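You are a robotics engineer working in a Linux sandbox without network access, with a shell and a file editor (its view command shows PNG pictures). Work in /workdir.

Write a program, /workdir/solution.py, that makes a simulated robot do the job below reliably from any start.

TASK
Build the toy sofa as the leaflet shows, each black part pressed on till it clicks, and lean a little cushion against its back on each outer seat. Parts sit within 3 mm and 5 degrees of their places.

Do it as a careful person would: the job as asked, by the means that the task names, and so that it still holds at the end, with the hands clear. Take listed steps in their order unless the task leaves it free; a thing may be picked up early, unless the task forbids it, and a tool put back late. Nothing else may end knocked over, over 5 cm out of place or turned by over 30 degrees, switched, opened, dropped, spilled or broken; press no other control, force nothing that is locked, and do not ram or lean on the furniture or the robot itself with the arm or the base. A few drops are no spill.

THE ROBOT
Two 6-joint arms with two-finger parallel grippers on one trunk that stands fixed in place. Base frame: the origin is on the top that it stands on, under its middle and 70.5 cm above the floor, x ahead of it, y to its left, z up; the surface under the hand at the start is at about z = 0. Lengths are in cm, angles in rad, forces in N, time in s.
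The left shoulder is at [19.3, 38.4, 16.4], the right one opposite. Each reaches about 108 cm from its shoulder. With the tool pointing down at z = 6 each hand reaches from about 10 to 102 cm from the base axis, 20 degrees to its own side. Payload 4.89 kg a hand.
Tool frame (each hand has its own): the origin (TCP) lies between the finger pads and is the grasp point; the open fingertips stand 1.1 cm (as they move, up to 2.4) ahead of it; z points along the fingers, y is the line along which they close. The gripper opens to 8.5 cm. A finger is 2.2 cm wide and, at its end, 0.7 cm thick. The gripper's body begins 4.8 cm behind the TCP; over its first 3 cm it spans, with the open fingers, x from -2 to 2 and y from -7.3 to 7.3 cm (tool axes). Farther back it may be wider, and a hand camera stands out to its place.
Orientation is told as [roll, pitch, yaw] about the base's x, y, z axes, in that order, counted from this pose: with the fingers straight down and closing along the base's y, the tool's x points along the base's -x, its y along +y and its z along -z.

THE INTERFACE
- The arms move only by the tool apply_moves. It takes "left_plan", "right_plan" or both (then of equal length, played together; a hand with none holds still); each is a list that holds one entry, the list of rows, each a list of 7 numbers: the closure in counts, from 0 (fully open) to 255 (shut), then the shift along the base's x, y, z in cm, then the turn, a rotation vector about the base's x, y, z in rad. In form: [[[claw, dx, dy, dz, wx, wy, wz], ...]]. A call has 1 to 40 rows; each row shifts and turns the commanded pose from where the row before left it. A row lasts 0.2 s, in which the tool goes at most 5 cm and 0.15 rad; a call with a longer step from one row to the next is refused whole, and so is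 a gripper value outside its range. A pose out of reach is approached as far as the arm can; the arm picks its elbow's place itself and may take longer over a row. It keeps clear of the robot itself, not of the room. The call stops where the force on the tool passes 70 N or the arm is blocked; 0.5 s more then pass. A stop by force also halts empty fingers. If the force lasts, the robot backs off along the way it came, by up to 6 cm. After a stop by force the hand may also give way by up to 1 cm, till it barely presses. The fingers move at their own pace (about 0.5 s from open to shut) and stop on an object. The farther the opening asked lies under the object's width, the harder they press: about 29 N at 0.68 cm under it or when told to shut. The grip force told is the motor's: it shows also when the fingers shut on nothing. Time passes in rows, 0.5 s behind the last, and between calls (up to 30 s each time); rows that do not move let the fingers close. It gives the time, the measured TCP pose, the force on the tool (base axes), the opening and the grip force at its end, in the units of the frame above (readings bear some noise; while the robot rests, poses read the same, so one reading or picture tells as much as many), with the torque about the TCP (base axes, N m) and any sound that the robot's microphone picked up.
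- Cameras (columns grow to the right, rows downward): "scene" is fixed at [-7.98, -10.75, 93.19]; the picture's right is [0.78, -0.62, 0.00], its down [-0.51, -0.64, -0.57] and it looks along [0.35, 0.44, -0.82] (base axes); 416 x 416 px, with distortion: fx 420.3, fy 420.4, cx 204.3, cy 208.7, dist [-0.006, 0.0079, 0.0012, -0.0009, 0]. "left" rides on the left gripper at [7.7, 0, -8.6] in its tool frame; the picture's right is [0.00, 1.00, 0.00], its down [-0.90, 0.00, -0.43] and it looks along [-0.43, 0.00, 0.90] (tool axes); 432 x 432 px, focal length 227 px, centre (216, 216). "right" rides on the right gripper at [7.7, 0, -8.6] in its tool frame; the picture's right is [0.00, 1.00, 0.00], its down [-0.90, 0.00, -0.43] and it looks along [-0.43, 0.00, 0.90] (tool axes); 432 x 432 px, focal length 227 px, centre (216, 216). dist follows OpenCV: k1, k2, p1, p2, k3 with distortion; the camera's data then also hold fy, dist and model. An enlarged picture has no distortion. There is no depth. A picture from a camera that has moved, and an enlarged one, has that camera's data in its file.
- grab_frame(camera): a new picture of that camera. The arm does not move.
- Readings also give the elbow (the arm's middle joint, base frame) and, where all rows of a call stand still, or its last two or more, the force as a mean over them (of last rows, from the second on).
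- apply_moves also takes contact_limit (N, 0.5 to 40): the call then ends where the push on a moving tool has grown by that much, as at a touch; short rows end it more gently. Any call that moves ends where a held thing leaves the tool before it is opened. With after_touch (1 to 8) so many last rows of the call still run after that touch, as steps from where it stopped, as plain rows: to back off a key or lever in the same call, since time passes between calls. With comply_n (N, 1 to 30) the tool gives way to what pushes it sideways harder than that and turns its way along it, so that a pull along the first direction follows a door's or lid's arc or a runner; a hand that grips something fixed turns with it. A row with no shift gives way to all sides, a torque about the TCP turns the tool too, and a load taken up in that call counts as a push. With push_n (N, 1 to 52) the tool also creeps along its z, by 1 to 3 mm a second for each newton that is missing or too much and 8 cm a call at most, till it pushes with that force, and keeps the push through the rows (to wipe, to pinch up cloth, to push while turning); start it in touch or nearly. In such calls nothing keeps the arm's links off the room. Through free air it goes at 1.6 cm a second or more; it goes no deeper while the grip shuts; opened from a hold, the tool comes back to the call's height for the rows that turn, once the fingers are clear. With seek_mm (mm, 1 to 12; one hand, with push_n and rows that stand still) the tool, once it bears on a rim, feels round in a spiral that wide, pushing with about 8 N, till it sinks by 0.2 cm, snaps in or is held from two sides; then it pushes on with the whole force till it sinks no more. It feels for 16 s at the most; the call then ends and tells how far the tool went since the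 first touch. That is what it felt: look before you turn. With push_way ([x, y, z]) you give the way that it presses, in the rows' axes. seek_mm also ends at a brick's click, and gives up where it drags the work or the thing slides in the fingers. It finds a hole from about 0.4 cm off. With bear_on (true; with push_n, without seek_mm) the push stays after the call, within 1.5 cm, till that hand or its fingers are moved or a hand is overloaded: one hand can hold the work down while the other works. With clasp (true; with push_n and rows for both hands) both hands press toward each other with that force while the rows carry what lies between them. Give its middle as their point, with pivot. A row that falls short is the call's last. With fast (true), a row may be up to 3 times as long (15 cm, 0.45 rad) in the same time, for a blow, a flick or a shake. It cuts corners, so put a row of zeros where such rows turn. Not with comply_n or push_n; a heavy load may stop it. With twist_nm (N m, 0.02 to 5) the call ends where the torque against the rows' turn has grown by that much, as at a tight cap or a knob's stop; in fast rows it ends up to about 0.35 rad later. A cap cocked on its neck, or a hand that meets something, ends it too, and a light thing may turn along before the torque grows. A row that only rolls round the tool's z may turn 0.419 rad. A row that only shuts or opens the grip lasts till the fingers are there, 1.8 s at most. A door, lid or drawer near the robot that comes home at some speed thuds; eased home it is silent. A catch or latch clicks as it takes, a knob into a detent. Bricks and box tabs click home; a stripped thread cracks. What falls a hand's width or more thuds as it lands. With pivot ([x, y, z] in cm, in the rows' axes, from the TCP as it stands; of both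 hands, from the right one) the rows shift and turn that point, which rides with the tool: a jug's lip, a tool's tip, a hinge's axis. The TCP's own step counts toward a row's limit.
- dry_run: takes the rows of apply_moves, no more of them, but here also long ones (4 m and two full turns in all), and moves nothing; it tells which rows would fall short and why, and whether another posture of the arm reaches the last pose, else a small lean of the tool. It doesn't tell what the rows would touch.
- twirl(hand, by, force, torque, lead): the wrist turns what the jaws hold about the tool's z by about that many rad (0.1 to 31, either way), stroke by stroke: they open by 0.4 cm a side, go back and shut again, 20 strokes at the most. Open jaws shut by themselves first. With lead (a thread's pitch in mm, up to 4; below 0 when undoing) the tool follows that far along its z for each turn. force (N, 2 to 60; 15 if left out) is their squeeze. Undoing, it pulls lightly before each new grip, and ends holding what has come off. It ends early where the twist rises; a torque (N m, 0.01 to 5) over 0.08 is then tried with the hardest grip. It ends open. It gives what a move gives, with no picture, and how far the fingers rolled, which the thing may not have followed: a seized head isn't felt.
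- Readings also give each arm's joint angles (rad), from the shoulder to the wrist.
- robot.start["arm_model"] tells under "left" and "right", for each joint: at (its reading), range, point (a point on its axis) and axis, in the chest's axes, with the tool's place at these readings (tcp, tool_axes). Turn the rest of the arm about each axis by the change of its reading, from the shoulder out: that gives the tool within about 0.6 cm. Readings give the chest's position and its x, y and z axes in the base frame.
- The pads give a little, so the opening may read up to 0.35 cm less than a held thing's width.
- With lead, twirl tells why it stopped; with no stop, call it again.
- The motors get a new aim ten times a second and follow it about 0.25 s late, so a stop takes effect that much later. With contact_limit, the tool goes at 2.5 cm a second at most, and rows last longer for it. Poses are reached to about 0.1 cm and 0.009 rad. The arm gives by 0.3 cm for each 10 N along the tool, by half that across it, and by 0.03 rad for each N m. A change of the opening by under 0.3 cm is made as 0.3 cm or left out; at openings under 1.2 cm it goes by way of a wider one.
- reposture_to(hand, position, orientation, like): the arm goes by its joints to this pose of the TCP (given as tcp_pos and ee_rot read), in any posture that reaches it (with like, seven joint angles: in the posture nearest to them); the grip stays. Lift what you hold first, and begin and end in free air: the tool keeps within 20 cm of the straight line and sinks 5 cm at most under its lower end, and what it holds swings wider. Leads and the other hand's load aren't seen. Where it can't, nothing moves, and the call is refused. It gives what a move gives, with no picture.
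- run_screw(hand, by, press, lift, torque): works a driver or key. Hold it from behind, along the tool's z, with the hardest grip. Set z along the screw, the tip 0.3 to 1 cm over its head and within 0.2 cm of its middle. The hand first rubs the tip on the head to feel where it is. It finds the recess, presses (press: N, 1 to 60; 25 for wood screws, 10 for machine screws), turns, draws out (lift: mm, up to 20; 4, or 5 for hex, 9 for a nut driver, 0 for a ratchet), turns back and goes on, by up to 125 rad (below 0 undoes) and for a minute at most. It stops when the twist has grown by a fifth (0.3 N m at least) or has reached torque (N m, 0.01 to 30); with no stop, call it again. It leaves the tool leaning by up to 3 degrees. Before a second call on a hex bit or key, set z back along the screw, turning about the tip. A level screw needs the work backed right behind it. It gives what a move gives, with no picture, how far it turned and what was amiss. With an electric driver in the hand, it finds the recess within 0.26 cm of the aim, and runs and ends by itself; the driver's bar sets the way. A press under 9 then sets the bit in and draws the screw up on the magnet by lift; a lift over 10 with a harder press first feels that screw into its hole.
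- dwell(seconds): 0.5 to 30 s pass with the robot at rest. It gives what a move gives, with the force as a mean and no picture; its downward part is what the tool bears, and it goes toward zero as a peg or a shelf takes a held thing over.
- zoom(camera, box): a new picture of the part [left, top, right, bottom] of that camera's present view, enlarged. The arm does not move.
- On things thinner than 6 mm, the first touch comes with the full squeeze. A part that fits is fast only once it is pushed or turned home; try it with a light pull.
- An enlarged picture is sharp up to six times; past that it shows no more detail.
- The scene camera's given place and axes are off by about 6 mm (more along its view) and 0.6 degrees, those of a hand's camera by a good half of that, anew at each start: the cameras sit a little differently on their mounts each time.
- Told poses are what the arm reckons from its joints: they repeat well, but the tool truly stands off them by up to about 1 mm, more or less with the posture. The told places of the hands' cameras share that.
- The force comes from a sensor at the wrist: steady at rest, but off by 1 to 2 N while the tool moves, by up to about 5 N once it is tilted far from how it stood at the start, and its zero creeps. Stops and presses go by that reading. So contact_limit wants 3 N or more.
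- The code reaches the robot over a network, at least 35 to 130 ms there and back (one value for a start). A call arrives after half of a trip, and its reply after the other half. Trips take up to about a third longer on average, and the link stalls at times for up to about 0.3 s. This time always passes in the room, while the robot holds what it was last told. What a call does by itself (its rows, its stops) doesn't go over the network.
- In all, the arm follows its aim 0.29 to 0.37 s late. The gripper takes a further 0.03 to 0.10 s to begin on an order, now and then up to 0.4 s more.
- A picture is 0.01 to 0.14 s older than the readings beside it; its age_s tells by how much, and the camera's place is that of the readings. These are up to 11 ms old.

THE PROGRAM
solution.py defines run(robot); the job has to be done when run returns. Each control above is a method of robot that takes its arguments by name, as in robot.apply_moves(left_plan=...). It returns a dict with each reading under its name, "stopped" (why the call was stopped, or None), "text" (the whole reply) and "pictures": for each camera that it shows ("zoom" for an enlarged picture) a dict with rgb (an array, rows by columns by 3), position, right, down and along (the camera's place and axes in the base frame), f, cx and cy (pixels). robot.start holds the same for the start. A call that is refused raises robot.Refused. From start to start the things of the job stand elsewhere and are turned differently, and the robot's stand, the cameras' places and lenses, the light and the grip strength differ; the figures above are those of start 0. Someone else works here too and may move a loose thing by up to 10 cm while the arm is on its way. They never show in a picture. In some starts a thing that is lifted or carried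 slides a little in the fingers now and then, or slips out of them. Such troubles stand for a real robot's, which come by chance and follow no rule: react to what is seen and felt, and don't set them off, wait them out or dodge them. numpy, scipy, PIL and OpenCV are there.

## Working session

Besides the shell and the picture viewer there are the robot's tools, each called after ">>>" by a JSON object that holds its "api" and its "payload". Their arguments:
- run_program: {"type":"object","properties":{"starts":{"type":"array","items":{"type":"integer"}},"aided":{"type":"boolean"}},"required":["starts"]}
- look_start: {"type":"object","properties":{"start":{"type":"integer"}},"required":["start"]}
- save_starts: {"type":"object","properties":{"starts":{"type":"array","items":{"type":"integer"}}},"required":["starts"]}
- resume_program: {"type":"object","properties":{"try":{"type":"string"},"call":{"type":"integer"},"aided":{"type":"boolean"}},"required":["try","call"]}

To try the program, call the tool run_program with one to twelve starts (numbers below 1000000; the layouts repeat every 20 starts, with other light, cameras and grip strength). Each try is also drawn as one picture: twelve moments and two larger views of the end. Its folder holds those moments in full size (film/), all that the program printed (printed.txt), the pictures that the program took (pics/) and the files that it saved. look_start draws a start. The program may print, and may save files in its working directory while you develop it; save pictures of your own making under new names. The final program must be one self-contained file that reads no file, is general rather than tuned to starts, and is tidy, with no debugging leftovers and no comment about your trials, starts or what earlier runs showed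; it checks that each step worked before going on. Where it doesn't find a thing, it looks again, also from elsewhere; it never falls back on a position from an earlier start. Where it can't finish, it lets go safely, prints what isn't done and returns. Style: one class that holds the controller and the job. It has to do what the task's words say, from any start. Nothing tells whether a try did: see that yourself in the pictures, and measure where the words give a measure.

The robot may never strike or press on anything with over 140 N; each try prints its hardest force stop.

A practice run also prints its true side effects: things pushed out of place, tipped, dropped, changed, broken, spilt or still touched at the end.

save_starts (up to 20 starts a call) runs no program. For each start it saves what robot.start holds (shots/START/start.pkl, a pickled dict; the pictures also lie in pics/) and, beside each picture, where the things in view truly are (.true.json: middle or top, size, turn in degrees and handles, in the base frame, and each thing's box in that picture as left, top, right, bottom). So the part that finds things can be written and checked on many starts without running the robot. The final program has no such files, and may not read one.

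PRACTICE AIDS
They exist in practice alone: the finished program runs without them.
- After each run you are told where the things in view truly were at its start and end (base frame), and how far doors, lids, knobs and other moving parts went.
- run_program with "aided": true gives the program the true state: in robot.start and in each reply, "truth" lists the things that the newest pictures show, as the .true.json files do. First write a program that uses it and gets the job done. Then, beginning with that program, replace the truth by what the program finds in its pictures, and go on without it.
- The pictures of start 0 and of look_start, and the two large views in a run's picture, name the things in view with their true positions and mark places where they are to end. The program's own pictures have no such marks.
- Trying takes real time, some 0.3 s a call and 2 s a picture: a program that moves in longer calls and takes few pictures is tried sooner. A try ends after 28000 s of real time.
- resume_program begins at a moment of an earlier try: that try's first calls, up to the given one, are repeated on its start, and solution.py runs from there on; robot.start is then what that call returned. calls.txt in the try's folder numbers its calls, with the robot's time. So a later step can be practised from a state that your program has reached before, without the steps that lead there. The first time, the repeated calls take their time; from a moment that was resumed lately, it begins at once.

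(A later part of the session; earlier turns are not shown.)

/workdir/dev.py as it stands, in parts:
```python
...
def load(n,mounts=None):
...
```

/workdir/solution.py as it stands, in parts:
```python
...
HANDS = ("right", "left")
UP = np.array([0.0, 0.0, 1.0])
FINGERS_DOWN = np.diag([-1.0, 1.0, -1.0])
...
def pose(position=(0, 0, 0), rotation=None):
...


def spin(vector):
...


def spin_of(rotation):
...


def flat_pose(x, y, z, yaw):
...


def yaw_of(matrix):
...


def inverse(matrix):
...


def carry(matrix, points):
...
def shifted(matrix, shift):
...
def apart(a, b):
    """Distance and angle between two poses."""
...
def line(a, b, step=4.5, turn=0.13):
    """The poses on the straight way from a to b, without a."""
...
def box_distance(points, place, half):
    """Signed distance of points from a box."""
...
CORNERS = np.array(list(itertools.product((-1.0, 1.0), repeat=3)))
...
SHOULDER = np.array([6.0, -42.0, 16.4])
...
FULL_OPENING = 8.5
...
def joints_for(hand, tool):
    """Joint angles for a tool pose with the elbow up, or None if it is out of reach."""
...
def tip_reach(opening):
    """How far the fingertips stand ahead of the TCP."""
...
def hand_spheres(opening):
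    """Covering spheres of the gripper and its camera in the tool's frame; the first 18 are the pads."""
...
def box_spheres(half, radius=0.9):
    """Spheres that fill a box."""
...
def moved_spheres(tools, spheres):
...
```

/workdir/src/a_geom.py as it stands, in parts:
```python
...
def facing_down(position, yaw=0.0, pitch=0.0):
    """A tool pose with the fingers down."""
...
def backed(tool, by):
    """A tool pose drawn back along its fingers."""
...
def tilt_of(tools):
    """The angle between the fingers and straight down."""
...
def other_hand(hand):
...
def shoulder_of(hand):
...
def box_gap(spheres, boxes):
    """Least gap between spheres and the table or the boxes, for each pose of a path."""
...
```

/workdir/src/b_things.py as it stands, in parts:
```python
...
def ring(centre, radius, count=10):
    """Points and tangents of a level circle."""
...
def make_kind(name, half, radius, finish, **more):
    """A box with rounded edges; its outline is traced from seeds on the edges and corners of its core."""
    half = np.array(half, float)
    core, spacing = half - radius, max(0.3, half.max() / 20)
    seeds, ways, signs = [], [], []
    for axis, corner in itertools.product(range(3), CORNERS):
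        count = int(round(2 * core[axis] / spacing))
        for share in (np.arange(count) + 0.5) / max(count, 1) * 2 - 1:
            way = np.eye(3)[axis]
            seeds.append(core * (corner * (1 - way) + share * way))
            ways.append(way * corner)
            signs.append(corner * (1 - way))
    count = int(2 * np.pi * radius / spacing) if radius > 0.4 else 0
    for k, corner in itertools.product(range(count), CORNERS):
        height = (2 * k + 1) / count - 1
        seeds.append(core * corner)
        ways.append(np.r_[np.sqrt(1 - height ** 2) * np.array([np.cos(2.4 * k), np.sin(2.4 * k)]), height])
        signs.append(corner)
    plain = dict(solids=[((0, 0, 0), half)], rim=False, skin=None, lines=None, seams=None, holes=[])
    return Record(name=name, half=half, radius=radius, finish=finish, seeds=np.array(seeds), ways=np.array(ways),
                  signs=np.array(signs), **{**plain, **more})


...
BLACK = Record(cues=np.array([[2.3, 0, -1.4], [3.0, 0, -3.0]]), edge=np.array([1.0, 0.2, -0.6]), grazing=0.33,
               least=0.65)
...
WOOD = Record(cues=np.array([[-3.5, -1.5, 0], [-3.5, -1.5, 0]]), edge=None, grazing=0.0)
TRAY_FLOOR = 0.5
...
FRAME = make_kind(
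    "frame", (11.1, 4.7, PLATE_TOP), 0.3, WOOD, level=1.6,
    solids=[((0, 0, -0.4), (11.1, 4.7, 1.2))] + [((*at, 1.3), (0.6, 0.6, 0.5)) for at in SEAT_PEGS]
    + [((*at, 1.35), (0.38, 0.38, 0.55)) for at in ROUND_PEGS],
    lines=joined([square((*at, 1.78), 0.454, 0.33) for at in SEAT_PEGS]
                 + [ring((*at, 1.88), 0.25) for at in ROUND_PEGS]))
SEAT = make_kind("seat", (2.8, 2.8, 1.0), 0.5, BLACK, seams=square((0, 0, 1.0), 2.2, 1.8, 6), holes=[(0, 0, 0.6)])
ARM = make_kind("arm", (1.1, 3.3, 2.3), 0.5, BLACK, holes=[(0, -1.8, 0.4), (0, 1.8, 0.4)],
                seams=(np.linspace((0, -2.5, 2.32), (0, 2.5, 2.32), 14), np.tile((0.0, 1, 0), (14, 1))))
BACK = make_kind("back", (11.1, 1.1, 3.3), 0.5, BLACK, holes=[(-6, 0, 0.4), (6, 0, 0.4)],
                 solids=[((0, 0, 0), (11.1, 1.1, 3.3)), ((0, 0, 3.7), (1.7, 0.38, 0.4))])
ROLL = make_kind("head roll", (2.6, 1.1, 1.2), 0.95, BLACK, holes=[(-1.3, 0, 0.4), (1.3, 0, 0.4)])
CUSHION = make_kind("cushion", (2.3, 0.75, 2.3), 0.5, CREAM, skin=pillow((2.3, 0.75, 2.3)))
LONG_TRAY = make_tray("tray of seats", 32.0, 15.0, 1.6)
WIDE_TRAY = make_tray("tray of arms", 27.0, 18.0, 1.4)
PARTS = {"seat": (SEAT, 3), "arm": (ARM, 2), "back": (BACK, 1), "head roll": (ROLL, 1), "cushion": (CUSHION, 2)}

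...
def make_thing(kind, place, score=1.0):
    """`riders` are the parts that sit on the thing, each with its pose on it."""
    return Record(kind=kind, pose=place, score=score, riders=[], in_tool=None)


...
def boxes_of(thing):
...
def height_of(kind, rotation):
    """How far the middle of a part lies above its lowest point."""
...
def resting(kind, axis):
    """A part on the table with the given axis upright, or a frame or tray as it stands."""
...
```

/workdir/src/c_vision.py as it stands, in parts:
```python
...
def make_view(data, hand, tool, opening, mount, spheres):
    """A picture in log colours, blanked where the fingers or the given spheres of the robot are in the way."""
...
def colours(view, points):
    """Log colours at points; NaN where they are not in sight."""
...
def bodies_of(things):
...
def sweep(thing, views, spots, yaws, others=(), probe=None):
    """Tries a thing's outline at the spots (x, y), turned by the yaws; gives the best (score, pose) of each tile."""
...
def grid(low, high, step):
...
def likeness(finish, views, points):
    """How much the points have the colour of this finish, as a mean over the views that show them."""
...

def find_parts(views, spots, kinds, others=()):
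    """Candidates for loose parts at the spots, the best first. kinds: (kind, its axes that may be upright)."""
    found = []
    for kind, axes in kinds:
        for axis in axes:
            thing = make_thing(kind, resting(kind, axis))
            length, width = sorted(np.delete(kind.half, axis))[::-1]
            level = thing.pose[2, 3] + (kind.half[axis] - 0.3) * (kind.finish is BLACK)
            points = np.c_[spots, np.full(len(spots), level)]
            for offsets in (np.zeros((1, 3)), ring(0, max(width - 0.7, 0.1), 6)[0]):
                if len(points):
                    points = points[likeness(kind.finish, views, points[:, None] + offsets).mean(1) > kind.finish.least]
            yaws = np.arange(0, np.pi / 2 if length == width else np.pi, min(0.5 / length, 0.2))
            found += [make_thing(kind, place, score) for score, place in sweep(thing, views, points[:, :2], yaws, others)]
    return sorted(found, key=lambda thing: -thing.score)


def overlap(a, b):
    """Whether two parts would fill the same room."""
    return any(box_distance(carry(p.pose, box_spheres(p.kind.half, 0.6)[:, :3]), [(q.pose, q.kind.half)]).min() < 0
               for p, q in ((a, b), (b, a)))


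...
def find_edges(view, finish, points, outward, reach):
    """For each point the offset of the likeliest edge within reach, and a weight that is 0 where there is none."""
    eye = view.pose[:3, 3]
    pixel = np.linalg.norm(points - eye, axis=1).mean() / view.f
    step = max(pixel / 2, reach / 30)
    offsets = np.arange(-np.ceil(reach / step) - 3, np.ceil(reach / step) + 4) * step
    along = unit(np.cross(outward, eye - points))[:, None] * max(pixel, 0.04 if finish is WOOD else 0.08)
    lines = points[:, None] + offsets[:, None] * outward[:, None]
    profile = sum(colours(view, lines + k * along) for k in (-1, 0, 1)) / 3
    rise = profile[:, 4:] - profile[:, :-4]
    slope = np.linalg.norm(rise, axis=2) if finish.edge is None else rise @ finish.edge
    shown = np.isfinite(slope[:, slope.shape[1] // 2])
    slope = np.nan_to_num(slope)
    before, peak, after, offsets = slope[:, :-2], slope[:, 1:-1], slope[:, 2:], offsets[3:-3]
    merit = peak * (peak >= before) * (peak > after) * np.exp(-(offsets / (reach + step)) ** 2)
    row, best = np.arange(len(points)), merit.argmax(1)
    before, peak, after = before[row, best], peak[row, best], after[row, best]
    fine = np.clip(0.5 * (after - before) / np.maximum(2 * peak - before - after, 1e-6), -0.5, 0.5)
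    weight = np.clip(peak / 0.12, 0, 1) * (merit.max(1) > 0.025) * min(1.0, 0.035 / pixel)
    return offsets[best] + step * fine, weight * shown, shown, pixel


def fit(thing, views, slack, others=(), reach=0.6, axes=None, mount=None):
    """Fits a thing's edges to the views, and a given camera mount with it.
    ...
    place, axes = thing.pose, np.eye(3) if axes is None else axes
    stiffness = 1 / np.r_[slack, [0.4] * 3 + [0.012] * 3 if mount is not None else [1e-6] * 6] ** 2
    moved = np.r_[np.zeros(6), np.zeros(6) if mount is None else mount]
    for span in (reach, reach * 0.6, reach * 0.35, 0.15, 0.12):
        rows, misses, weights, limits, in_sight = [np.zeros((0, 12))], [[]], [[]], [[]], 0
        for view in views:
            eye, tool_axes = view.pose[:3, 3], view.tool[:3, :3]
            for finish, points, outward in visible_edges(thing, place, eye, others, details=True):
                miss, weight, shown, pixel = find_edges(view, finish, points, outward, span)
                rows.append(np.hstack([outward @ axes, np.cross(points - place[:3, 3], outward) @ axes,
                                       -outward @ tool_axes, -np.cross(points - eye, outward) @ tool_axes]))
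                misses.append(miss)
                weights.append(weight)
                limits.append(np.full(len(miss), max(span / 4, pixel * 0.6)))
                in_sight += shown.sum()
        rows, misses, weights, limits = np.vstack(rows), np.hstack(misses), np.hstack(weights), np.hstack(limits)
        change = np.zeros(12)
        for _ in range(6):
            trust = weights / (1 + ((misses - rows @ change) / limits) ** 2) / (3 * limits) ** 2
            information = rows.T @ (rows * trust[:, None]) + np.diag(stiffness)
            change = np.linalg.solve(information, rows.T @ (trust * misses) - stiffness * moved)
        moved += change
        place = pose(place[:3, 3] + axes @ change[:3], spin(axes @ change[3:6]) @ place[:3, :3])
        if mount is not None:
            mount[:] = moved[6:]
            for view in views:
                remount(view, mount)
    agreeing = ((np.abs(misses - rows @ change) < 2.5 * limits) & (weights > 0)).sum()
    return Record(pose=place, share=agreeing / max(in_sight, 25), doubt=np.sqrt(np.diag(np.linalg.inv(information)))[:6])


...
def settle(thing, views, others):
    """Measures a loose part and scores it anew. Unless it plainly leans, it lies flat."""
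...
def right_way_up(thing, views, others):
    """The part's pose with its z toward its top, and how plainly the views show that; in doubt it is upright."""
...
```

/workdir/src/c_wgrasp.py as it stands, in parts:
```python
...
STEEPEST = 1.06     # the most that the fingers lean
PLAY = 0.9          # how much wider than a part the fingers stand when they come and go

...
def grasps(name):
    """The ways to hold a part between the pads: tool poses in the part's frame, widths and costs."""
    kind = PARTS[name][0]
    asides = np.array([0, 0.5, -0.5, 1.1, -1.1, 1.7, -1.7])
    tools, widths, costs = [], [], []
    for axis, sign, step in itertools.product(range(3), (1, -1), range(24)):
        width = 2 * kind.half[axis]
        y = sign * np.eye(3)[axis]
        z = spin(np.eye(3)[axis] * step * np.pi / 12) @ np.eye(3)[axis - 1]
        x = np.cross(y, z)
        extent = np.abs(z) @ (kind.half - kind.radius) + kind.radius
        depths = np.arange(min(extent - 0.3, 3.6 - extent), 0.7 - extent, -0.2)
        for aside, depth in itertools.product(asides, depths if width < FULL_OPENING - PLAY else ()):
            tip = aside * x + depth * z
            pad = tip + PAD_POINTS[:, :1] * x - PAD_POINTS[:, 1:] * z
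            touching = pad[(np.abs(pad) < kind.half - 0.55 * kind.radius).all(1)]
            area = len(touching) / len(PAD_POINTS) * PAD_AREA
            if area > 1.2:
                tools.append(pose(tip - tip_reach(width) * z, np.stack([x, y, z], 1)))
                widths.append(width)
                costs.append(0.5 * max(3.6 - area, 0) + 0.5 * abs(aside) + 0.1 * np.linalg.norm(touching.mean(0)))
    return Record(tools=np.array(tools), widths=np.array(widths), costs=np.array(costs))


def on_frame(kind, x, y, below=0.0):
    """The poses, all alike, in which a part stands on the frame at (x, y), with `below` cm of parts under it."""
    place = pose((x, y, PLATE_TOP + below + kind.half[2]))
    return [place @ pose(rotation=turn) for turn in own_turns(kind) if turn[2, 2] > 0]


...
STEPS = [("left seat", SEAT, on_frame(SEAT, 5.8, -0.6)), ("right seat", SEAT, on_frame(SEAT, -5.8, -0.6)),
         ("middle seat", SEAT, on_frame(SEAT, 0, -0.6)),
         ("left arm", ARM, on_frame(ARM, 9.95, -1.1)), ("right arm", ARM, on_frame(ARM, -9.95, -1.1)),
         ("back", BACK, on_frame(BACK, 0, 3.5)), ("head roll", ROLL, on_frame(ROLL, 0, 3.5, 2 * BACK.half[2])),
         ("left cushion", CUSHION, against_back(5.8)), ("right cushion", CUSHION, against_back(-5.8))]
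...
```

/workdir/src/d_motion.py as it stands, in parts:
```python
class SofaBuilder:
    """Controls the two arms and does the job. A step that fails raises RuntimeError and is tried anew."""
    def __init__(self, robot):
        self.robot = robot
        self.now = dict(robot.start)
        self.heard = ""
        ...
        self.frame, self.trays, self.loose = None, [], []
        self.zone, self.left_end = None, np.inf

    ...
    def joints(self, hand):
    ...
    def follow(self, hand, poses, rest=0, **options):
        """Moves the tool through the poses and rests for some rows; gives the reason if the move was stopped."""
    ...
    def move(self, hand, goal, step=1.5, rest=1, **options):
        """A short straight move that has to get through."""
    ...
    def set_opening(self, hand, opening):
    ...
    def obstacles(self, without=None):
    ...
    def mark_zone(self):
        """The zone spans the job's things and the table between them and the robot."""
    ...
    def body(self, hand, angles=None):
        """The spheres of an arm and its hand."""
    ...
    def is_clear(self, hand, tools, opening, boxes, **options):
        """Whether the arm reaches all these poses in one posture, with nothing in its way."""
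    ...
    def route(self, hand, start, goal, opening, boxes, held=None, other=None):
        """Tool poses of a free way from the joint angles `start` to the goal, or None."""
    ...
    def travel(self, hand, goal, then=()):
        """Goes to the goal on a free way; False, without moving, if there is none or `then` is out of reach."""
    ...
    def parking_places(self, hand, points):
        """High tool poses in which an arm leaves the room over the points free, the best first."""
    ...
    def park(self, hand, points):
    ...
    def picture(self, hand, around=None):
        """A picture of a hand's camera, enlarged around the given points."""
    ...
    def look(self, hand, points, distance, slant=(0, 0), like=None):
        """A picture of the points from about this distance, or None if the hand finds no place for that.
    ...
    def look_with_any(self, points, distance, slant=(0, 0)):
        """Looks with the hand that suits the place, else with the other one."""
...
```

```bash
cd /workdir && python3 - <<'E'
s=open('src/c_wgrasp.py').read()
s=s.replace('"""The ways to hold a part between the pads: tool poses in the part\'s frame, widths and costs."""','"""The ways to hold a part between the pads: tool poses in the part\'s frame, widths, costs, and which are turned alike."""')
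s=s.replace("tools, widths, costs = [], [], []\n    for axis, sign, step in itertools.product(range(3), (1, -1), range(24)):","tools, widths, costs, families = [], [], [], []\n    for family, (axis, sign, step) in enumerate(itertools.product(range(3), (1, -1), range(24))):")
s=s.replace("                widths.append(width)\n","                widths.append(width)\n                families.append(family)\n")
s=s.replace("costs=np.array(costs))","costs=np.array(costs), families=np.array(families))")
s=s.replace('''def on_frame(''','''def grasp_costs(kind, place, boxes):
    """For each grasp of a part at this place, the cost of leaning and of tight room; inf where the hand does not fit."""
    known = grasps(kind.name)
    tools = place @ known.tools
    tilts, gaps = tilt_of(tools), np.full(len(tools), -1.0)
    boxes = [box for box in boxes if box_distance(place[:3, 3], [box]) < 22]
    for width in np.unique(known.widths):
        rows = (known.widths == width) & (tilts < STEEPEST) & (np.abs(tools[:, 2, 1]) < 0.35)
        if rows.any():
            spheres = np.vstack([hand_spheres(width), hand_spheres(width + PLAY)])
            gaps[rows] = box_gap(moved_spheres(tools[rows], spheres), boxes) - 0.14 * np.sin(2 * tilts[rows])
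    return np.where(gaps > 0.07, tilts ** 2 + 4 * np.maximum(0.3 - gaps, 0), np.inf)


def on_frame(''')
open('src/c_wgrasp.py','w').write(s)
s=open('src/d_motion.py').read()
s=s.replace("self.zone, self.left_end = None, np.inf","self.zone, self.left_end = None, SHOULDER[1] * -1")
open('src/d_motion.py','w').write(s)
s=open('src/b_things.py').read()
s=s.replace('PARTS = {"seat": (SEAT, 3), "arm": (ARM, 2), "back": (BACK, 1), "head roll": (ROLL, 1), "cushion": (CUSHION, 2)}','''
# Each kind of part, how many there are, and which of its axes may be upright, the likelier first.
PARTS = {kind.name: Record(kind=kind, count=count, axes=axes) for kind, count, axes in (
    (SEAT, 3, {2: 0, 0: 0.1}), (ARM, 2, {0: 0, 2: 0, 1: 0.1}), (BACK, 1, {2: 0, 1: 0.05}), (ROLL, 1, {2: 0, 0: 0.2}),
    (CUSHION, 2, {2: 0, 1: 0.03}))}''').replace("may be upright, the likelier first.","may be upright, with a penalty for the rare ones.")
s=s.replace("return Record(kind=kind, pose=place, score=score, riders=[], in_tool=None)","return Record(kind=kind, pose=place, score=score, riders=[])")
open('src/b_things.py','w').write(s)
s=open('src/c_wgrasp.py').read()
s=s.replace("kind = PARTS[name][0]","kind = PARTS[name].kind")
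open('src/c_wgrasp.py','w').write(s)
s=open('src/c_vision.py').read()
a=s.index('def find_parts'); b=s.index('def overlap')
s=s[:a]+'''def shown(views, points):
    return np.any([np.isfinite(colours(view, points)[..., 0]) for view in views], 0)


def find_parts(views, spots, kinds, others=(), floor=0.0):
    """Candidates for loose parts of these kinds at the spots."""
    found = []
    for kind in kinds:
        for axis in PARTS[kind.name].axes:
            thing = make_thing(kind, shifted(resting(kind, axis), floor * UP))
            length, width = sorted(np.delete(kind.half, axis))[::-1]
            level = thing.pose[2, 3] + (kind.half[axis] - 0.3) * (kind.finish is BLACK)
            points = np.c_[spots, np.full(len(spots), level)]
            for offsets in (np.zeros((1, 3)), ring(0, max(width - 0.7, 0.1), 6)[0]):
                if len(points):
                    points = points[likeness(kind.finish, views, points[:, None] + offsets).mean(1) > kind.finish.least]
            yaws = np.arange(0, np.pi / 2 if length == width else np.pi, min(0.5 / length, 0.2))
            found += [make_thing(kind, place, score) for score, place in sweep(thing, views, points[:, :2], yaws, others)]
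    return found


def rank(thing):
    """A candidate's score, raised for a large part, since a small one also fits into its end."""
    penalty = PARTS[thing.kind.name].axes.get(np.abs(thing.pose[2, :3]).argmax(), 0)
    return thing.score + 0.015 * thing.kind.half.sum() - penalty


'''+s[b:]
open('src/c_vision.py','w').write(s)
E
cat > src/e_job.py <<'E'

    # ------------------------------------------------------------ the frame

    def frame_corners(self):
        return np.vstack([carry(place, CORNERS * (half + 0.8)) for place, half in boxes_of(self.frame)])

    def find_frame(self):
        """Looks over the table from high up till the frame shows."""
        views = []
        for hand, x, y in (("left", 30, 35), ("right", 32, 12), ("right", 32, -12), ("right", 44, 8),
                           ("left", 40, 30), ("right", 24, 2), ("right", 44, -16)):
            if self.travel(hand, facing_down((x, y, 38), pitch=0.1)):
                views.append(self.picture(hand))
            if len(views) < 3:
                continue
            frame = make_thing(FRAME, resting(FRAME, 2))
            found = sweep(frame, views, grid((12, -25), (52, 62), 0.6), np.arange(44) * np.pi / 44, probe=0.55)
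            log("frame search", [(round(s, 2), p[:2, 3]) for s, p in found[:2]])  #DBG
            if found and found[0][0] > (0.8 if len(views) < 6 else 0.7):
                self.frame = make_thing(FRAME, found[0][1])
                self.left_end = max(self.left_end, self.frame.pose[1, 3] + 38)
                self.mark_zone()
                return
        raise RuntimeError("the frame was not found")

    def place_frame(self, views, within):
        """Finds the frame anew, in any turn, within some distance of where it was; whether it showed."""
        centre = self.frame.pose[:2, 3]
        others = self.others(self.frame) if not self.held else bodies_of([self.held.part])
        yaws = np.arange(0, 2 * np.pi if self.frame.riders else np.pi, np.pi / 48)
        found = sweep(self.frame, views, grid(centre - within, centre + within, 0.5), yaws, others, probe=0.45)
        results = []
        for (_, place), turn in itertools.product(found[:2], (0, np.pi)):
            trial = Record(kind=FRAME, pose=place @ flat_pose(0, 0, 0, turn), riders=self.frame.riders)
            results.append(fit(trial, views, (1, 1, 0.4, 0.01, 0.01, 0.1), others, reach=0.8))
        log("place frame", [round(s, 2) for s, _ in found[:2]], [round(r.share, 2) for r in results])  #DBG
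        best = max(results, key=lambda result: result.share, default=None)
        if best is None or best.share < 0.6:
            return False
        self.frame.pose = flat_pose(*best.pose[:2, 3], FRAME.level, yaw_of(best.pose))
        return True

    def calibrate(self, hand):
        """Measures how a hand's camera sits on its mount, from pictures of the frame from four sides."""
        self.park(other_hand(hand), self.frame_corners())
        views, first = [], yaw_of(self.tool(hand) @ pose(rotation=FINGERS_DOWN))
        for quarter, distance, end in ((0, 32, 0), (1, 18, 1), (2, 28, 0), (3, 18, -1)):
            yaw = first + quarter * np.pi / 2
            points = carry(self.frame.pose, CORNERS * (4.5, 5.5, 1) + (7.5 * end, 0, 0) if end else CORNERS * (14, 8, 1))
            view = self.look(hand, points, distance, -0.3 * np.array([np.cos(yaw), np.sin(yaw)]), facing_down(UP, yaw))
            if view is None:
                continue
            views.append(view)
            if len(views) == 1 and not self.place_frame(views, 3 if not self.mount[other_hand(hand)].any() else 1.5):
                break
            result = fit(self.frame, views, (1, 1, 0.02, 0.002, 0.002, 0.1), reach=0.9, mount=self.mount[hand])
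            self.frame.pose = flat_pose(*result.pose[:2, 3], FRAME.level, yaw_of(result.pose))
            log("calib", hand, result.share, result.pose[:3, 3], np.degrees(yaw_of(result.pose)), self.mount[hand][:3], np.degrees(self.mount[hand][3:]))  #DBG
        shares = [fit(self.frame, [view], [1e-3] * 6, reach=0.2).share for view in views]
        log("calib shares", shares)  #DBG
        if len(views) < 2 or min(shares) < 0.5:
            self.mount[hand][:] = 0
            raise RuntimeError(f"the {hand} camera's pictures of the frame do not agree")

    def check_frame(self, view):
        """Measures the frame in a picture; None if too little of it shows, else whether it is about where it was."""
        others = self.others(self.frame)
        result = fit(self.frame, [view], (0.4, 0.4, 0.03, 0.003, 0.003, 0.04), others, reach=0.6)
        log("check frame", result.count, round(result.share, 2), (result.pose - self.frame.pose)[:3, 3], np.degrees(apart(result.pose, self.frame.pose)[1]), result.doubt[[0, 1, 5]])  #DBG
        if result.count < 45:
            return None
        if result.share > 0.6:
            self.frame.pose = flat_pose(*result.pose[:2, 3], FRAME.level, yaw_of(result.pose))
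        return result.share > 0.6

    def measure_frame(self, hand, like=None):
        """Measures where the frame is now; if it has been moved, looks for it."""
        view = self.look(hand, self.frame_corners(), 27, like=like)
        if view is not None and self.check_frame(view):
            return
        for slant in ((0, 0), (-0.3, 0.2), (0.2, -0.3)):
            view = self.look(hand, carry(self.frame.pose, CORNERS * (20, 17, 1)), 42, slant)
            if view is not None and self.place_frame([view], 12):
                self.mark_zone()
                view = self.look(hand, self.frame_corners(), 27, like=like)
                if view is not None and self.check_frame(view):
                    return
        raise RuntimeError("the frame does not show where it was")

    # ------------------------------------------------------------ loose parts and trays

    def wanted(self, kind):
        """How many parts of a kind should lie loose."""
        return PARTS[kind.name].count - sum(rider.kind is kind for rider, _ in self.frame.riders)

    def candidates(self, kind):
        return sorted((thing for thing in self.loose if thing.kind is kind), key=rank, reverse=True)

    def missing(self):
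        return [entry.kind for entry in PARTS.values() if self.wanted(entry.kind) > len(self.candidates(entry.kind))]

    def take_stock(self, views, centre, reach):
        """Brings the list of loose parts up to date with what the views show round the centre."""
        spots = grid(centre[:2] - reach, centre[:2] + reach, 0.3)
        spots = spots[shown(views, np.c_[spots, np.full(len(spots), 2.0)])]
        kinds = [entry.kind for entry in PARTS.values() if self.wanted(entry.kind)]
        built = bodies_of([self.frame])
        found = [thing for thing in find_parts(views, spots, kinds, built) if thing.score > 0.45]
        found = sorted(found, key=rank, reverse=True)
        rivals = [[other for other in found[:k] if overlap(thing, other)] for k, thing in enumerate(found)]
        found = [thing for thing, better in zip(found, rivals) if len(better) < 3 and all(
            rank(other) < rank(thing) + 0.2 for other in better)]
        for thing in found:
            settle(thing, views, built)
        unseen = [thing for thing in self.loose if (np.abs(thing.pose[:2, 3] - centre[:2]) > reach - 0.5).any()
                  or shown(views, carry(thing.pose, CORNERS * thing.kind.half)).mean() < 0.8]
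        self.loose = []
        for thing in sorted(found + unseen, key=rank, reverse=True):
            fixed = [make_thing(kind, place) for kind, place in built]
            if thing.score > 0.6 and not any(overlap(thing, other) for other in self.loose + fixed):
                self.loose.append(thing)
        log("stock", centre[:2], *["%s%d(%.1f,%.1f,%.1f)%.2f" % (t.kind.name[:2], np.abs(t.pose[2, :3]).argmax(), *t.pose[:3, 3], t.score) for t in self.loose])  #DBG

    def find_tray(self, kind, views, contents):
        """Finds a tray round the parts that are likely to lie in it."""
        places = [thing.pose[:2, 3] for part in contents for thing in self.candidates(part)[:self.wanted(part)]]
        if not places:
            return
        centre, tray, others = np.median(places, 0), make_thing(kind, resting(kind, 2)), self.others(None)
        found = sweep(tray, views, grid(centre - 8, centre + 8, 0.3), np.arange(100) * np.pi / 100, others)
        log("tray", [(round(s, 2), p[:2, 3], np.degrees(yaw_of(p))) for s, p in found[:2]])  #DBG
        if found and found[0][0] > 0.25:
            tray.pose = found[0][1]
            self.trays = [other for other in self.trays if other.kind is not kind] + [tray]

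    def survey(self):
        """Looks at the table on both sides of the frame."""
        views = []
        for offset, reach in ((-22, (20, 15)), (29, (22, 21))):
            centre = np.array([31 if offset < 0 else 22, self.frame.pose[1, 3] + offset, 1.0])
            for slant in ((-0.25, 0.15), (0.2, -0.2)):
                view = self.look_with_any(centre + CORNERS * (*reach, 0), 40, slant)
                views += [view] if view is not None else []
            if views:
                self.take_stock(views, centre, np.array(reach) + 4)
        self.find_tray(LONG_TRAY, views, [SEAT])
        self.find_tray(WIDE_TRAY, views, [BACK, ROLL])
        for tray in self.trays:
            self.left_end = max(self.left_end, carry(tray.pose, CORNERS * tray.kind.half)[:, 1].max())
        self.search(np.array([12, self.frame.pose[1, 3] + 20, 0]), views)

    def search(self, near, views=()):
        """Looks over the table, from a place outward, till no part is missing."""
        cells = grid((-7, self.frame.pose[1, 3] - 36), (50, self.left_end + 7), 3)
        cells = np.c_[cells, np.full(len(cells), 2.0)]
        bases = np.array([shoulder_of(hand) for hand in HANDS] + [UP])[:, :2]
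        cells = cells[np.linalg.norm(cells[:, None, :2] - bases, axis=2).min(1) > 9]
        views = list(views)
        for _ in range(14):
            self.mark_zone()
            if views:
                cells = cells[~shown(views, cells[:, None] + ring(0, 4, 6)[0]).all(1)]
            if not self.missing() or not len(cells):
                return
            cell = cells[np.linalg.norm(cells - near, axis=1).argmin()]
            distances = np.linalg.norm(cells - cell, axis=1)
            centre = cells[distances < 10].mean(0)
            cells = cells[distances > 5]
            log("search for", [k.name for k in self.missing()], centre)  #DBG
            view = self.look_with_any(centre + CORNERS * (15, 15, 0), 36)
            if view is not None:
                views.append(view)
                self.take_stock([view], centre, np.array([17, 17]))

    def inspect(self, kind, near=None):
        """A loose part of this kind, measured from two sides, with its pose's z toward its top."""
        for _ in range(5):
            if not self.candidates(kind):
                self.search(self.frame.pose[:3, 3] if near is None else near)
            choices = self.candidates(kind)[:self.wanted(kind)]
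            if not choices:
                break
            guess = choices[0] if near is None else min(choices, key=lambda thing: np.linalg.norm(thing.pose[:3, 3] - near))
            near = guess.pose[:3, 3]
            level = [axis for axis in np.argsort(kind.half) if abs(guess.pose[2, axis]) < 0.7]
            across = guess.pose[:2, 2 if 2 in level else level[0]]
            points = carry(guess.pose, CORNERS * (kind.half + 3))
            views = [self.look_with_any(points, 22 + kind.half.max(), side * across) for side in (0.6, -0.6)]
            views = [view for view in views if view is not None]
            if not views:
                self.loose = [thing for thing in self.loose if thing is not guess]
                continue
            self.take_stock(views, near, np.array([6, 6]))
            for part in self.candidates(kind):
                if np.linalg.norm(part.pose[:3, 3] - near) < 2:
                    part.pose, proof = right_way_up(part, views, self.others(part))
                    log("inspected", kind.name, part.pose[:3, 3], "top", part.pose[:3, 2], "x", part.pose[:3, 0], "proof", proof, "score", part.score)  #DBG
                    self.mark_zone()
                    return part
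            self.search(near)
        raise RuntimeError(f"no loose {kind.name} was found")

    # ------------------------------------------------------------ choosing a grasp

    def transfers(self, part, start, targets, hands=HANDS):
        """The ways to take a part from its start to one of the targets in one grasp, the best first."""
        known, boxes = grasps(part.kind.name), self.obstacles(part)
        at_start = known.costs + grasp_costs(part.kind, start, boxes)
        options = []
        for target in targets:
            costs = at_start + 1.5 * grasp_costs(part.kind, target, boxes)
            for family in np.unique(known.families[np.isfinite(costs)]):
                best = np.where(known.families == family, costs, np.inf).argmin()
                for hand in hands:
                    ends = [joints_for(hand, place @ known.tools[best]) for place in (start, target)]
                    if all(angles is not None for angles in ends):
                        strain = sum(max(abs(angles[2] - 1.7) - 0.6, 0) + max(abs(angles[4] - 1.57) - 0.6, 0) for angles in ends)
                        turning = np.abs(ends[0] - ends[1]).sum() + np.abs(ends[0] - self.joints(hand)).sum()
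                        options.append(Record(cost=costs[best] + strain + 0.03 * turning, hand=hand, target=target,
                                              grasp=known.tools[best], width=known.widths[best], part=part))
        resting_arm = {}
        for option in sorted(options, key=lambda option: option.cost):
            hand, take, leave = option.hand, start @ option.grasp, option.target @ option.grasp
            if hand not in resting_arm:
                places = self.parking_places(other_hand(hand), [start[:3, 3], option.target[:3, 3]])
                resting_arm[hand] = self.body(other_hand(hand), joints_for(other_hand(hand), places[0]) if places else None)
            poses = [[tool, backed(tool, 1.5), backed(tool, 3.5), backed(tool, HOVER), shifted(tool, LIFT * UP)]
                     for tool in (take, leave)]
            if all(self.is_clear(hand, tools, option.width + PLAY, boxes, other=resting_arm[hand]) for tools in poses):
                held = Record(part=part, in_tool=inverse(option.grasp))
                way = self.route(hand, joints_for(hand, poses[0][-1]), poses[1][-1], option.width, boxes, held, resting_arm[hand])
                if way is not None:
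                    option.onward = [take, poses[0][-1]] + way + [leave]
                    yield option

    def free_places(self, part, rotations):
        """Poses in which a part could be set down in a tray, the roomiest first."""
        boxes = [box for box in self.obstacles(part) if box[0][2, 3] + box[1][2] > TRAY_FLOOR + 0.2]
        spots = [carry(tray.pose, (x, y, 0)) for tray in self.trays for x in np.arange(-8, 9, 4) for y in (-3, 0, 3)]
        spots = np.array(spots + [part.pose[:3, 3]]) * (1, 1, 0)
        room = np.minimum(box_distance(spots + UP, boxes), 6) - 0.03 * np.linalg.norm(spots - part.pose[:3, 3], axis=1)
        filling = box_spheres(part.kind.half)
        for spot in spots[np.argsort(-room)]:
            in_tray = any(box_distance(spot + tray.pose[2, 3] * UP, [(tray.pose, tray.kind.half)]) < 0 for tray in self.trays)
            places = [flat_pose(*spot[:2], TRAY_FLOOR * in_tray + height_of(part.kind, rotation), yaw) @ pose(rotation=rotation)
                      for rotation in rotations for yaw in np.arange(12) * np.pi / 6]
            yield [place for place in places
                   if (box_distance(carry(place, filling[:, :3]), boxes) - filling[:, 3]).min() > 1.0]

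    def plans(self, part, targets):
        """Transfers straight to the targets; then to places on the way, from which the part is taken anew."""
        yield from itertools.islice(self.transfers(part, part.pose, targets), 8)
        if part.pose[2, 2] > -0.7:
            for places in self.free_places(part, [np.eye(3)]):
                for option in itertools.islice(self.transfers(part, part.pose, places), 3):
                    if next(self.transfers(part, option.target, targets), None) is not None:
                        yield option
        upright = np.abs(part.pose[2, :3]).argmax()
        rotations = [resting(part.kind, axis)[:3, :3] for axis in np.argsort(part.kind.half)[:2] if axis != 2]
        rotations = [spin((turn, 0, 0)) @ rotation for rotation in rotations for turn in (0, np.pi)]
        for places in self.free_places(part, rotations):
            places = [place for place in places if upright == 2 or apart(place, part.pose)[0] > 2]
            yield from itertools.islice(self.transfers(part, part.pose, places), 3)

    # ------------------------------------------------------------ taking and leaving parts

    def take(self, part, targets):
        """Picks a part up for one of the targets or for a place on the way; gives the plan."""
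        for plan in itertools.islice(self.plans(part, targets), 25):
            hand = plan.hand
            self.park(other_hand(hand), [part.pose[:3, 3], plan.target[:3, 3]])
            self.opening[hand] = min(plan.width + 3, FULL_OPENING)
            if self.travel(hand, backed(part.pose @ plan.grasp, HOVER), plan.onward):
                break
        else:
            raise RuntimeError(f"no way was found to take the {part.kind.name}")
        log("plan", hand, "cost", plan.cost, "width", plan.width, "grasp", plan.grasp[:3, 3], plan.grasp[:3, 2], "tilts", tilt_of(part.pose @ plan.grasp), tilt_of(plan.target @ plan.grasp), "to", plan.target[:3, 3])  #DBG
        view = self.picture(hand, carry(part.pose, CORNERS * (part.kind.half + 1.5)))
        result = fit(part, [view], (0.3, 0.3, 0.05, 0.01, 0.01, 0.05), self.others(part), reach=0.5)
        log("hover", result.count, result.share, (result.pose - part.pose)[:3, 3], np.degrees(apart(result.pose, part.pose)[1]))  #DBG
        if result.share < 0.5:
            raise RuntimeError(f"the {part.kind.name} is no longer where it was")
        part.pose = result.pose
        grip = part.pose @ plan.grasp
        self.opening[hand] = min(plan.width + PLAY, FULL_OPENING)
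        self.move(hand, backed(grip, 4.0), rest=2)
        stopped = self.follow(hand, line(self.tool(hand), grip, 0.5), rest=1, contact_limit=7)
        if stopped and apart(self.tool(hand), grip)[0] > 0.35:
            raise RuntimeError(f"the fingers touched something before they were round the {part.kind.name}")
        self.set_opening(hand, max(plan.width - 1.0, 0))
        log("gripped", self.width(hand), self.now[hand + "_finger_force"], self.now[hand + "_wrist_force"], (self.tool(hand) - grip)[:3, 3])  #DBG
        if not -0.55 < self.width(hand) - plan.width < 0.3:
            raise RuntimeError(f"the fingers did not close on the {part.kind.name} as planned")
        self.held = Record(part=part, hand=hand, width=plan.width, in_tool=inverse(self.tool(hand)) @ part.pose)
        self.loose = [thing for thing in self.loose if thing is not part]
        self.move(hand, shifted(self.tool(hand), LIFT * UP), step=1.0)
        self.check_hold()
        return plan

    def check_hold(self, view=None):
        """Checks that the part is still between the fingers and, given a picture, measures how it sits there."""
        held = self.held
        if self.width(held.hand) < held.width - 0.6:
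            raise RuntimeError(f"the {held.part.kind.name} slipped out of the fingers")
        if view is None:
            return
        tool, others = self.tool(held.hand), self.others(held.part)
        trials = [fit(held.part, [view], (loose, 0.08, loose, 0.02, loose / 3, 0.02), others, reach, tool[:3, :3])
                  for loose, reach in ((0.15, 0.35), (0.8, 1.0))]
        result = trials[trials[1].share > trials[0].share + 0.05]
        change = inverse(tool) @ result.pose @ inverse(held.in_tool)  #DBG
        log("in hand", result.count, [round(t.share, 2) for t in trials], (inverse(tool) @ result.pose - held.in_tool)[:3, 3], np.degrees(spin_of(change[:3, :3])), result.doubt, self.width(held.hand))  #DBG
        if result.share > 0.5:
            held.in_tool = inverse(tool) @ result.pose

    def held_corners(self):
        part = self.held.part
        return carry(self.tool(self.held.hand) @ self.held.in_tool, CORNERS * (part.kind.half + 1))

    def lower(self, target, limit=5.0, beyond=0.3):
        """Lowers the held part to its target till it touches; gives how far above the target it is then."""
        hand, goal = self.held.hand, target @ inverse(self.held.in_tool)
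        self.move(hand, shifted(goal, 1.8 * UP), rest=2)
        stopped = self.follow(hand, line(self.tool(hand), shifted(goal, -beyond * UP), 0.2), rest=1, contact_limit=limit)
        self.check_hold()
        log("lowered", (self.tool(hand) - goal)[:3, 3], self.now[hand + "_wrist_force"], stopped)  #DBG
        return self.tool(hand)[2, 3] - goal[2, 3]

    def let_go(self):
        """Opens the fingers a little and draws them back."""
        held = self.held
        held.part.pose = self.tool(held.hand) @ held.in_tool
        self.set_opening(held.hand, held.width + PLAY)
        self.held = None
        self.move(held.hand, backed(self.tool(held.hand), HOVER - 1), step=1.0)

    def carry_over(self, target):
        hand = self.held.hand
        if not self.travel(hand, shifted(target @ inverse(self.held.in_tool), LIFT * UP)):
            raise RuntimeError(f"no way was found to carry the {self.held.part.kind.name}")
        self.check_hold()

    def set_down(self, target):
        """Sets the held part down in a tray."""
        part, hand = self.held.part, self.held.hand
        self.carry_over(target)
        self.check_hold(self.picture(hand, self.held_corners()))
        self.lower(target, 4.0, 0.6)
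        self.let_go()
        part.pose = target
        self.loose.append(part)

    def bring(self, seat):
        """Brings the held part over its seat on the frame, measuring both on the way; gives its target."""
        hand = self.held.hand
        self.measure_frame(hand, like=self.frame.pose @ seat @ inverse(self.held.in_tool))
        for _ in range(3):
            self.carry_over(self.frame.pose @ seat)
            self.check_hold(self.picture(hand, self.held_corners()))
            before = self.frame.pose
            if self.check_frame(self.picture(hand, self.frame_corners())) is False:
                self.measure_frame(hand)
            if apart(self.frame.pose @ seat, before @ seat)[0] < 0.6:
                return self.frame.pose @ seat
        raise RuntimeError("the frame does not hold still")

    def press(self, hand, part, seat):
        """Presses on a part with the shut fingers till it clicks."""
        target = self.frame.pose @ seat
        top = carry(target, (0, 0, part.kind.half[2]))
        self.opening[hand] = 0.0
        for x in part.kind.press_at:
            spot = top + x * target[:3, 0]
            tools = [facing_down(UP, yaw_of(target) + k * np.pi / 2, pitch) for pitch in (0, 0.2, -0.2) for k in range(4)]
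            tools = [pose(spot - tip_reach(0) * tool[:3, 2], tool[:3, :3]) for tool in tools]
            tools.sort(key=lambda tool: apart(tool, self.tool(hand))[1] + 8 * tilt_of(tool))
            if not any(self.is_clear(hand, [shifted(tool, 0.3 * UP)], 0, self.obstacles())
                       and self.travel(hand, shifted(tool, 3.5 * UP), [tool]) for tool in tools):
                continue
            start = self.tool(hand)
            self.follow(hand, line(start, shifted(start, -4.0 * UP), 0.3), contact_limit=5)
            log("press touch", self.tool(hand)[2, 3] - start[2, 3] + 3.5)  #DBG
            for force in (15, 25, 35, 45, 52):
                if "snap" not in self.heard:
                    self.follow(hand, [], rest=5, push_n=force, push_way=[0, 0, -1])
                    log("press", force, self.tool(hand)[2, 3] - start[2, 3] + 3.5, self.now[hand + "_wrist_force"], self.heard)  #DBG
            self.move(hand, start, step=1.0)
            if "snap" in self.heard:
                return True
        return False

    def push_on(self, seat):
        """Sets the held black part on its pegs and presses it home."""
        part, hand = self.held.part, self.held.hand
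        target = self.bring(seat)
        self.heard = ""
        if self.lower(target, 8.0) > 0.6:
            self.follow(hand, [], rest=4, push_n=15, push_way=[0, 0, -1], seek_mm=5)
            log("seek", self.now["text"][:300])  #DBG
        self.let_go()
        self.frame.riders.append((part, seat))
        if "snap" not in self.heard and not self.press(hand, part, seat):
            self.frame.riders.pop()
            raise RuntimeError(f"the {part.kind.name} did not click")

    def lean_on(self, seat):
        """Stands the held cushion on a seat, against the back."""
        part = self.held.part
        self.lower(self.bring(seat), 3.0)
        self.let_go()
        self.frame.riders.append((part, seat))

    # ------------------------------------------------------------ the job

    def do_step(self, kind, seats):
        near = None
        for _ in range(4):
            part = self.inspect(kind, near)
            targets = [self.frame.pose @ seat for seat in seats]
            plan = self.take(part, targets)
            for seat, target in zip(seats, targets):
                if target is plan.target:
                    return self.lean_on(seat) if kind is CUSHION else self.push_on(seat)
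            self.set_down(plan.target)
            near = plan.target[:3, 3]
        raise RuntimeError(f"the {kind.name} could not be turned for its place")

    def build(self):
        for hand in HANDS:
            tool = self.tool(hand)
            self.move(hand, shifted(tool, (-3, 0, max(38 - tool[2, 3], 0))), step=4)
        self.find_frame()
        for hand in HANDS:
            self.calibrate(hand)
        self.survey()
        for name, kind, seats in STEPS:
            checkpoint(self, name)  #DBG
            self.do_step(kind, seats)
        for hand in HANDS:
            self.park(hand, self.frame_corners())


def run(robot):
    return debug_run(robot)  #DBG
    SofaBuilder(robot).build()
E
cat > src/z_debug.py <<'E'
import pickle, traceback, os, time  #DBG
np.set_printoptions(precision=2, suppress=True, linewidth=200)  #DBG
_D = Record(log=None, pics=[], calls=0, b=None)  #DBG
def log(*a):  #DBG
    if _D.log: print("[%d %.0fs]" % (_D.calls, _D.b.now.get("t", 0)), *[round(float(x), 3) if isinstance(x, (float, np.floating)) else x for x in a], file=_D.log, flush=True)  #DBG
def trace(b, hand, reply, options):  #DBG
    if reply["stopped"] and "contact_limit" not in options or reply.get("heard"): log("  >", reply["stopped"], reply.get("heard"))  #DBG
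def keep_picture(*a):  #DBG
    _D.pics.append((_D.calls,) + tuple(np.array(x) if isinstance(x, np.ndarray) else x for x in a))  #DBG
def state_of(b):  #DBG
    t = lambda x: (x.kind.name, x.pose, x.score)  #DBG
    return dict(opening=dict(b.opening), mount={h: m.copy() for h, m in b.mount.items()}, frame=t(b.frame), riders=[(t(r), s) for r, s in b.frame.riders], trays=[t(x) for x in b.trays], loose=[t(x) for x in b.loose], zone=b.zone, left_end=b.left_end)  #DBG
def restore(b, s):  #DBG
    K = {k.name: k for k in (FRAME, SEAT, ARM, BACK, ROLL, CUSHION, LONG_TRAY, WIDE_TRAY)}  #DBG
    t = lambda x: make_thing(K[x[0]], x[1], x[2])  #DBG
    b.opening, b.mount, b.frame, b.trays, b.loose, b.zone, b.left_end = s["opening"], s["mount"], t(s["frame"]), [t(x) for x in s["trays"]], [t(x) for x in s["loose"]], s["zone"], s["left_end"]  #DBG
    b.frame.riders = [(t(r), p) for r, p in s["riders"]]  #DBG
def checkpoint(b, name):  #DBG
    log("=====", name); pickle.dump(state_of(b), open("state_%d.pkl" % _D.calls, "wb"))  #DBG
class Counting:  #DBG
    def __init__(self, robot): self._r = robot; self.start = robot.start; self.Refused = robot.Refused  #DBG
    def __getattr__(self, name):  #DBG
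        f = getattr(self._r, name)  #DBG
        def g(**k):  #DBG
            _D.calls += 1; return f(**k)  #DBG
        return g  #DBG
def debug_run(robot):  #DBG
    b = _D.b = SofaBuilder(Counting(robot)); _D.log = open("log.txt", "w"); _D.pics = []; _D.calls = 0; t0 = time.process_time()  #DBG
    try:  #DBG
        if RESUME:  #DBG
            restore(b, pickle.loads(RESUME[1])); _D.calls = RESUME[0]  #DBG
            b.now.update(robot.dwell(seconds=0.5))  #DBG
            resumed(b)  #DBG
        else: b.build()  #DBG
    except Exception:  #DBG
        log(traceback.format_exc()); print(traceback.format_exc()[-400:])  #DBG
    log("end; cpu", time.process_time() - t0, "pics", len(_D.pics))  #DBG
    pickle.dump(_D.pics, open("pics.pkl", "wb")); _D.log.close()  #DBG
def resumed(b):  #DBG
    for name, kind, seats in STEPS[len(b.frame.riders):]:  #DBG
        checkpoint(b, name); b.do_step(kind, seats)  #DBG
RESUME = None  #DBG
E
cat > build.py <<'E'
import sys,glob,re
src=''.join(open(f).read() for f in sorted(glob.glob('src/*.py')))
a=sys.argv[1:]
if a[:1]==['final']:
    src=''.join(l for l in src.splitlines(True) if '#DBG' not in l)
elif a:   # try-dir call [extra file]
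    src+='RESUME = (%s, %r)\n'%(a[1],open(glob.glob(f'runs/{a[0]}/state_{a[1]}.pkl')[0],'rb').read())
    if a[2:]: src+=open(a[2]).read()
compile(src,'solution.py','exec'); open('solution.py','w').write(src); print(len(src.splitlines()),'lines')
E
python3 - <<'E'
s=open('/workdir/src/c_vision.py').read()
s=s.replace('''    return Record(pose=place, share=agreeing / max(in_sight, 25), doubt=np.sqrt(np.diag(np.linalg.inv(information)))[:6])''','''    return Record(pose=place, count=in_sight, share=agreeing / max(in_sight, 25),
                  doubt=np.sqrt(np.diag(np.linalg.inv(information)))[:6])''')
s=s.replace("miss, weight, shown, pixel = find_edges","miss, weight, seen, pixel = find_edges").replace("in_sight += shown.sum()","in_sight += seen.sum()").replace("    shown = np.isfinite(slope[","    seen = np.isfinite(slope[").replace("weight * shown, shown, pixel","weight * seen, seen, pixel")
open('/workdir/src/c_vision.py','w').write(s)
s=open('/workdir/src/b_things.py').read()
s=s.replace("seams=None, holes=[])","seams=None, holes=[], press_at=[0])")
s=s.replace("holes=[(-6, 0, 0.4), (6, 0, 0.4)],","holes=[(-6, 0, 0.4), (6, 0, 0.4)], press_at=[3.4, -3.4, 6, -6],")
open('/workdir/src/b_things.py','w').write(s)
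s=open('/workdir/src/c_wgrasp.py').read()
s=s.replace("PLAY = 0.9 ","HOVER = 6.5         # how far from a grasp the hand stops to look\nLIFT = 4.5\nPLAY = 0.9 ")
open('/workdir/src/c_wgrasp.py','w').write(s)
E
python3 build.py && cat > dev.py.new <<'E'
import pickle,time,sys,glob
for f in sorted(glob.glob('src/*.py')):
    if 'e_job' in f: continue
    exec(compile(open(f).read()+(open('src/e_job.py').read() if 'd_motion' in f else ''),f,'exec'))
E
tail -n +3 dev.py >> dev.py.new && mv dev.py.new dev.py && cat >> dev.py <<'E'
class Stub:
    Refused=ValueError
    def __init__(s): s.start={}
def offline(n):
    b=SofaBuilder(Stub()); d=pickle.load(open(f'data/{n}.pkl','rb')); T=[x for x in map(true_thing,d['truth']) if x is not None]
    for h,y in (('left',35),('right',-35)):
        q=joints_for(h,facing_down((31,y,45))); b.now[h+'_joint angles']=np.insert(q,2,0); b.now[h+'_tcp_pos']=[31,y,45]; b.now[h+'_ee_rot']=[0,0,0]; b.now[h+'_grip_width']=8.5
    b.frame=[t for t in T if t.kind is FRAME][0]; b.trays=[t for t in T if t.kind.rim]; b.loose=[t for t in T if t.kind.finish is not WOOD]
    b.left_end=max(42,max(carry(t.pose,CORNERS*t.kind.half)[:,1].max() for t in b.trays)); b.mark_zone(); return b
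def load_pics(run):
    V=[]
    for c,data,h,tool,w,m,sp in pickle.load(open(f'runs/{run}/pics.pkl','rb')):
        v=make_view(data,h,tool,w,m,sp); v.rgb=data['rgb']; v.call=c; v.width=w; V.append(v)
    return V
E
cat > t8.py <<'E'
exec(open('dev.py').read())
for n in map(int,sys.argv[1:]):
    b=offline(n); out=[]; t0=time.time()
    for name,kind,seats in STEPS:
        part=b.candidates(kind)[0]; s=name[0]+kind.name[:2]+':'
        for leg in range(4):
            targets=[b.frame.pose@x for x in seats]; p=next(b.plans(part,targets),None)
            if p is None: s+='NONE'; seat=seats[0]; break
            s+='%s%.0f/%.0f(%.1f)'%(p.hand[0].upper(),np.degrees(tilt_of(part.pose@p.grasp)),np.degrees(tilt_of(p.target@p.grasp)),p.cost)
            k=[i for i,t in enumerate(targets) if t is p.target]
            if k: seat=seats[k[0]]; break
            part.pose=p.target
        b.loose=[t for t in b.loose if t is not part]; b.frame.riders.append((part,seat)); out.append(s)
    print(n,'%.0fs'%(time.time()-t0),*out,flush=True)
E
(python3 t8.py 0 1 2 3 4 5 6 7 8 9 > v/o1.txt &  python3 t8.py 10 11 12 13 14 15 16 17 18 19 > v/o2.txt; wait); cat v/o1.txt v/o2.txt
```

```text
1473 lines
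Still running in the background as job /tmp/bash_jobs.1000/6faf45a4f7dd (pid 2701).
```

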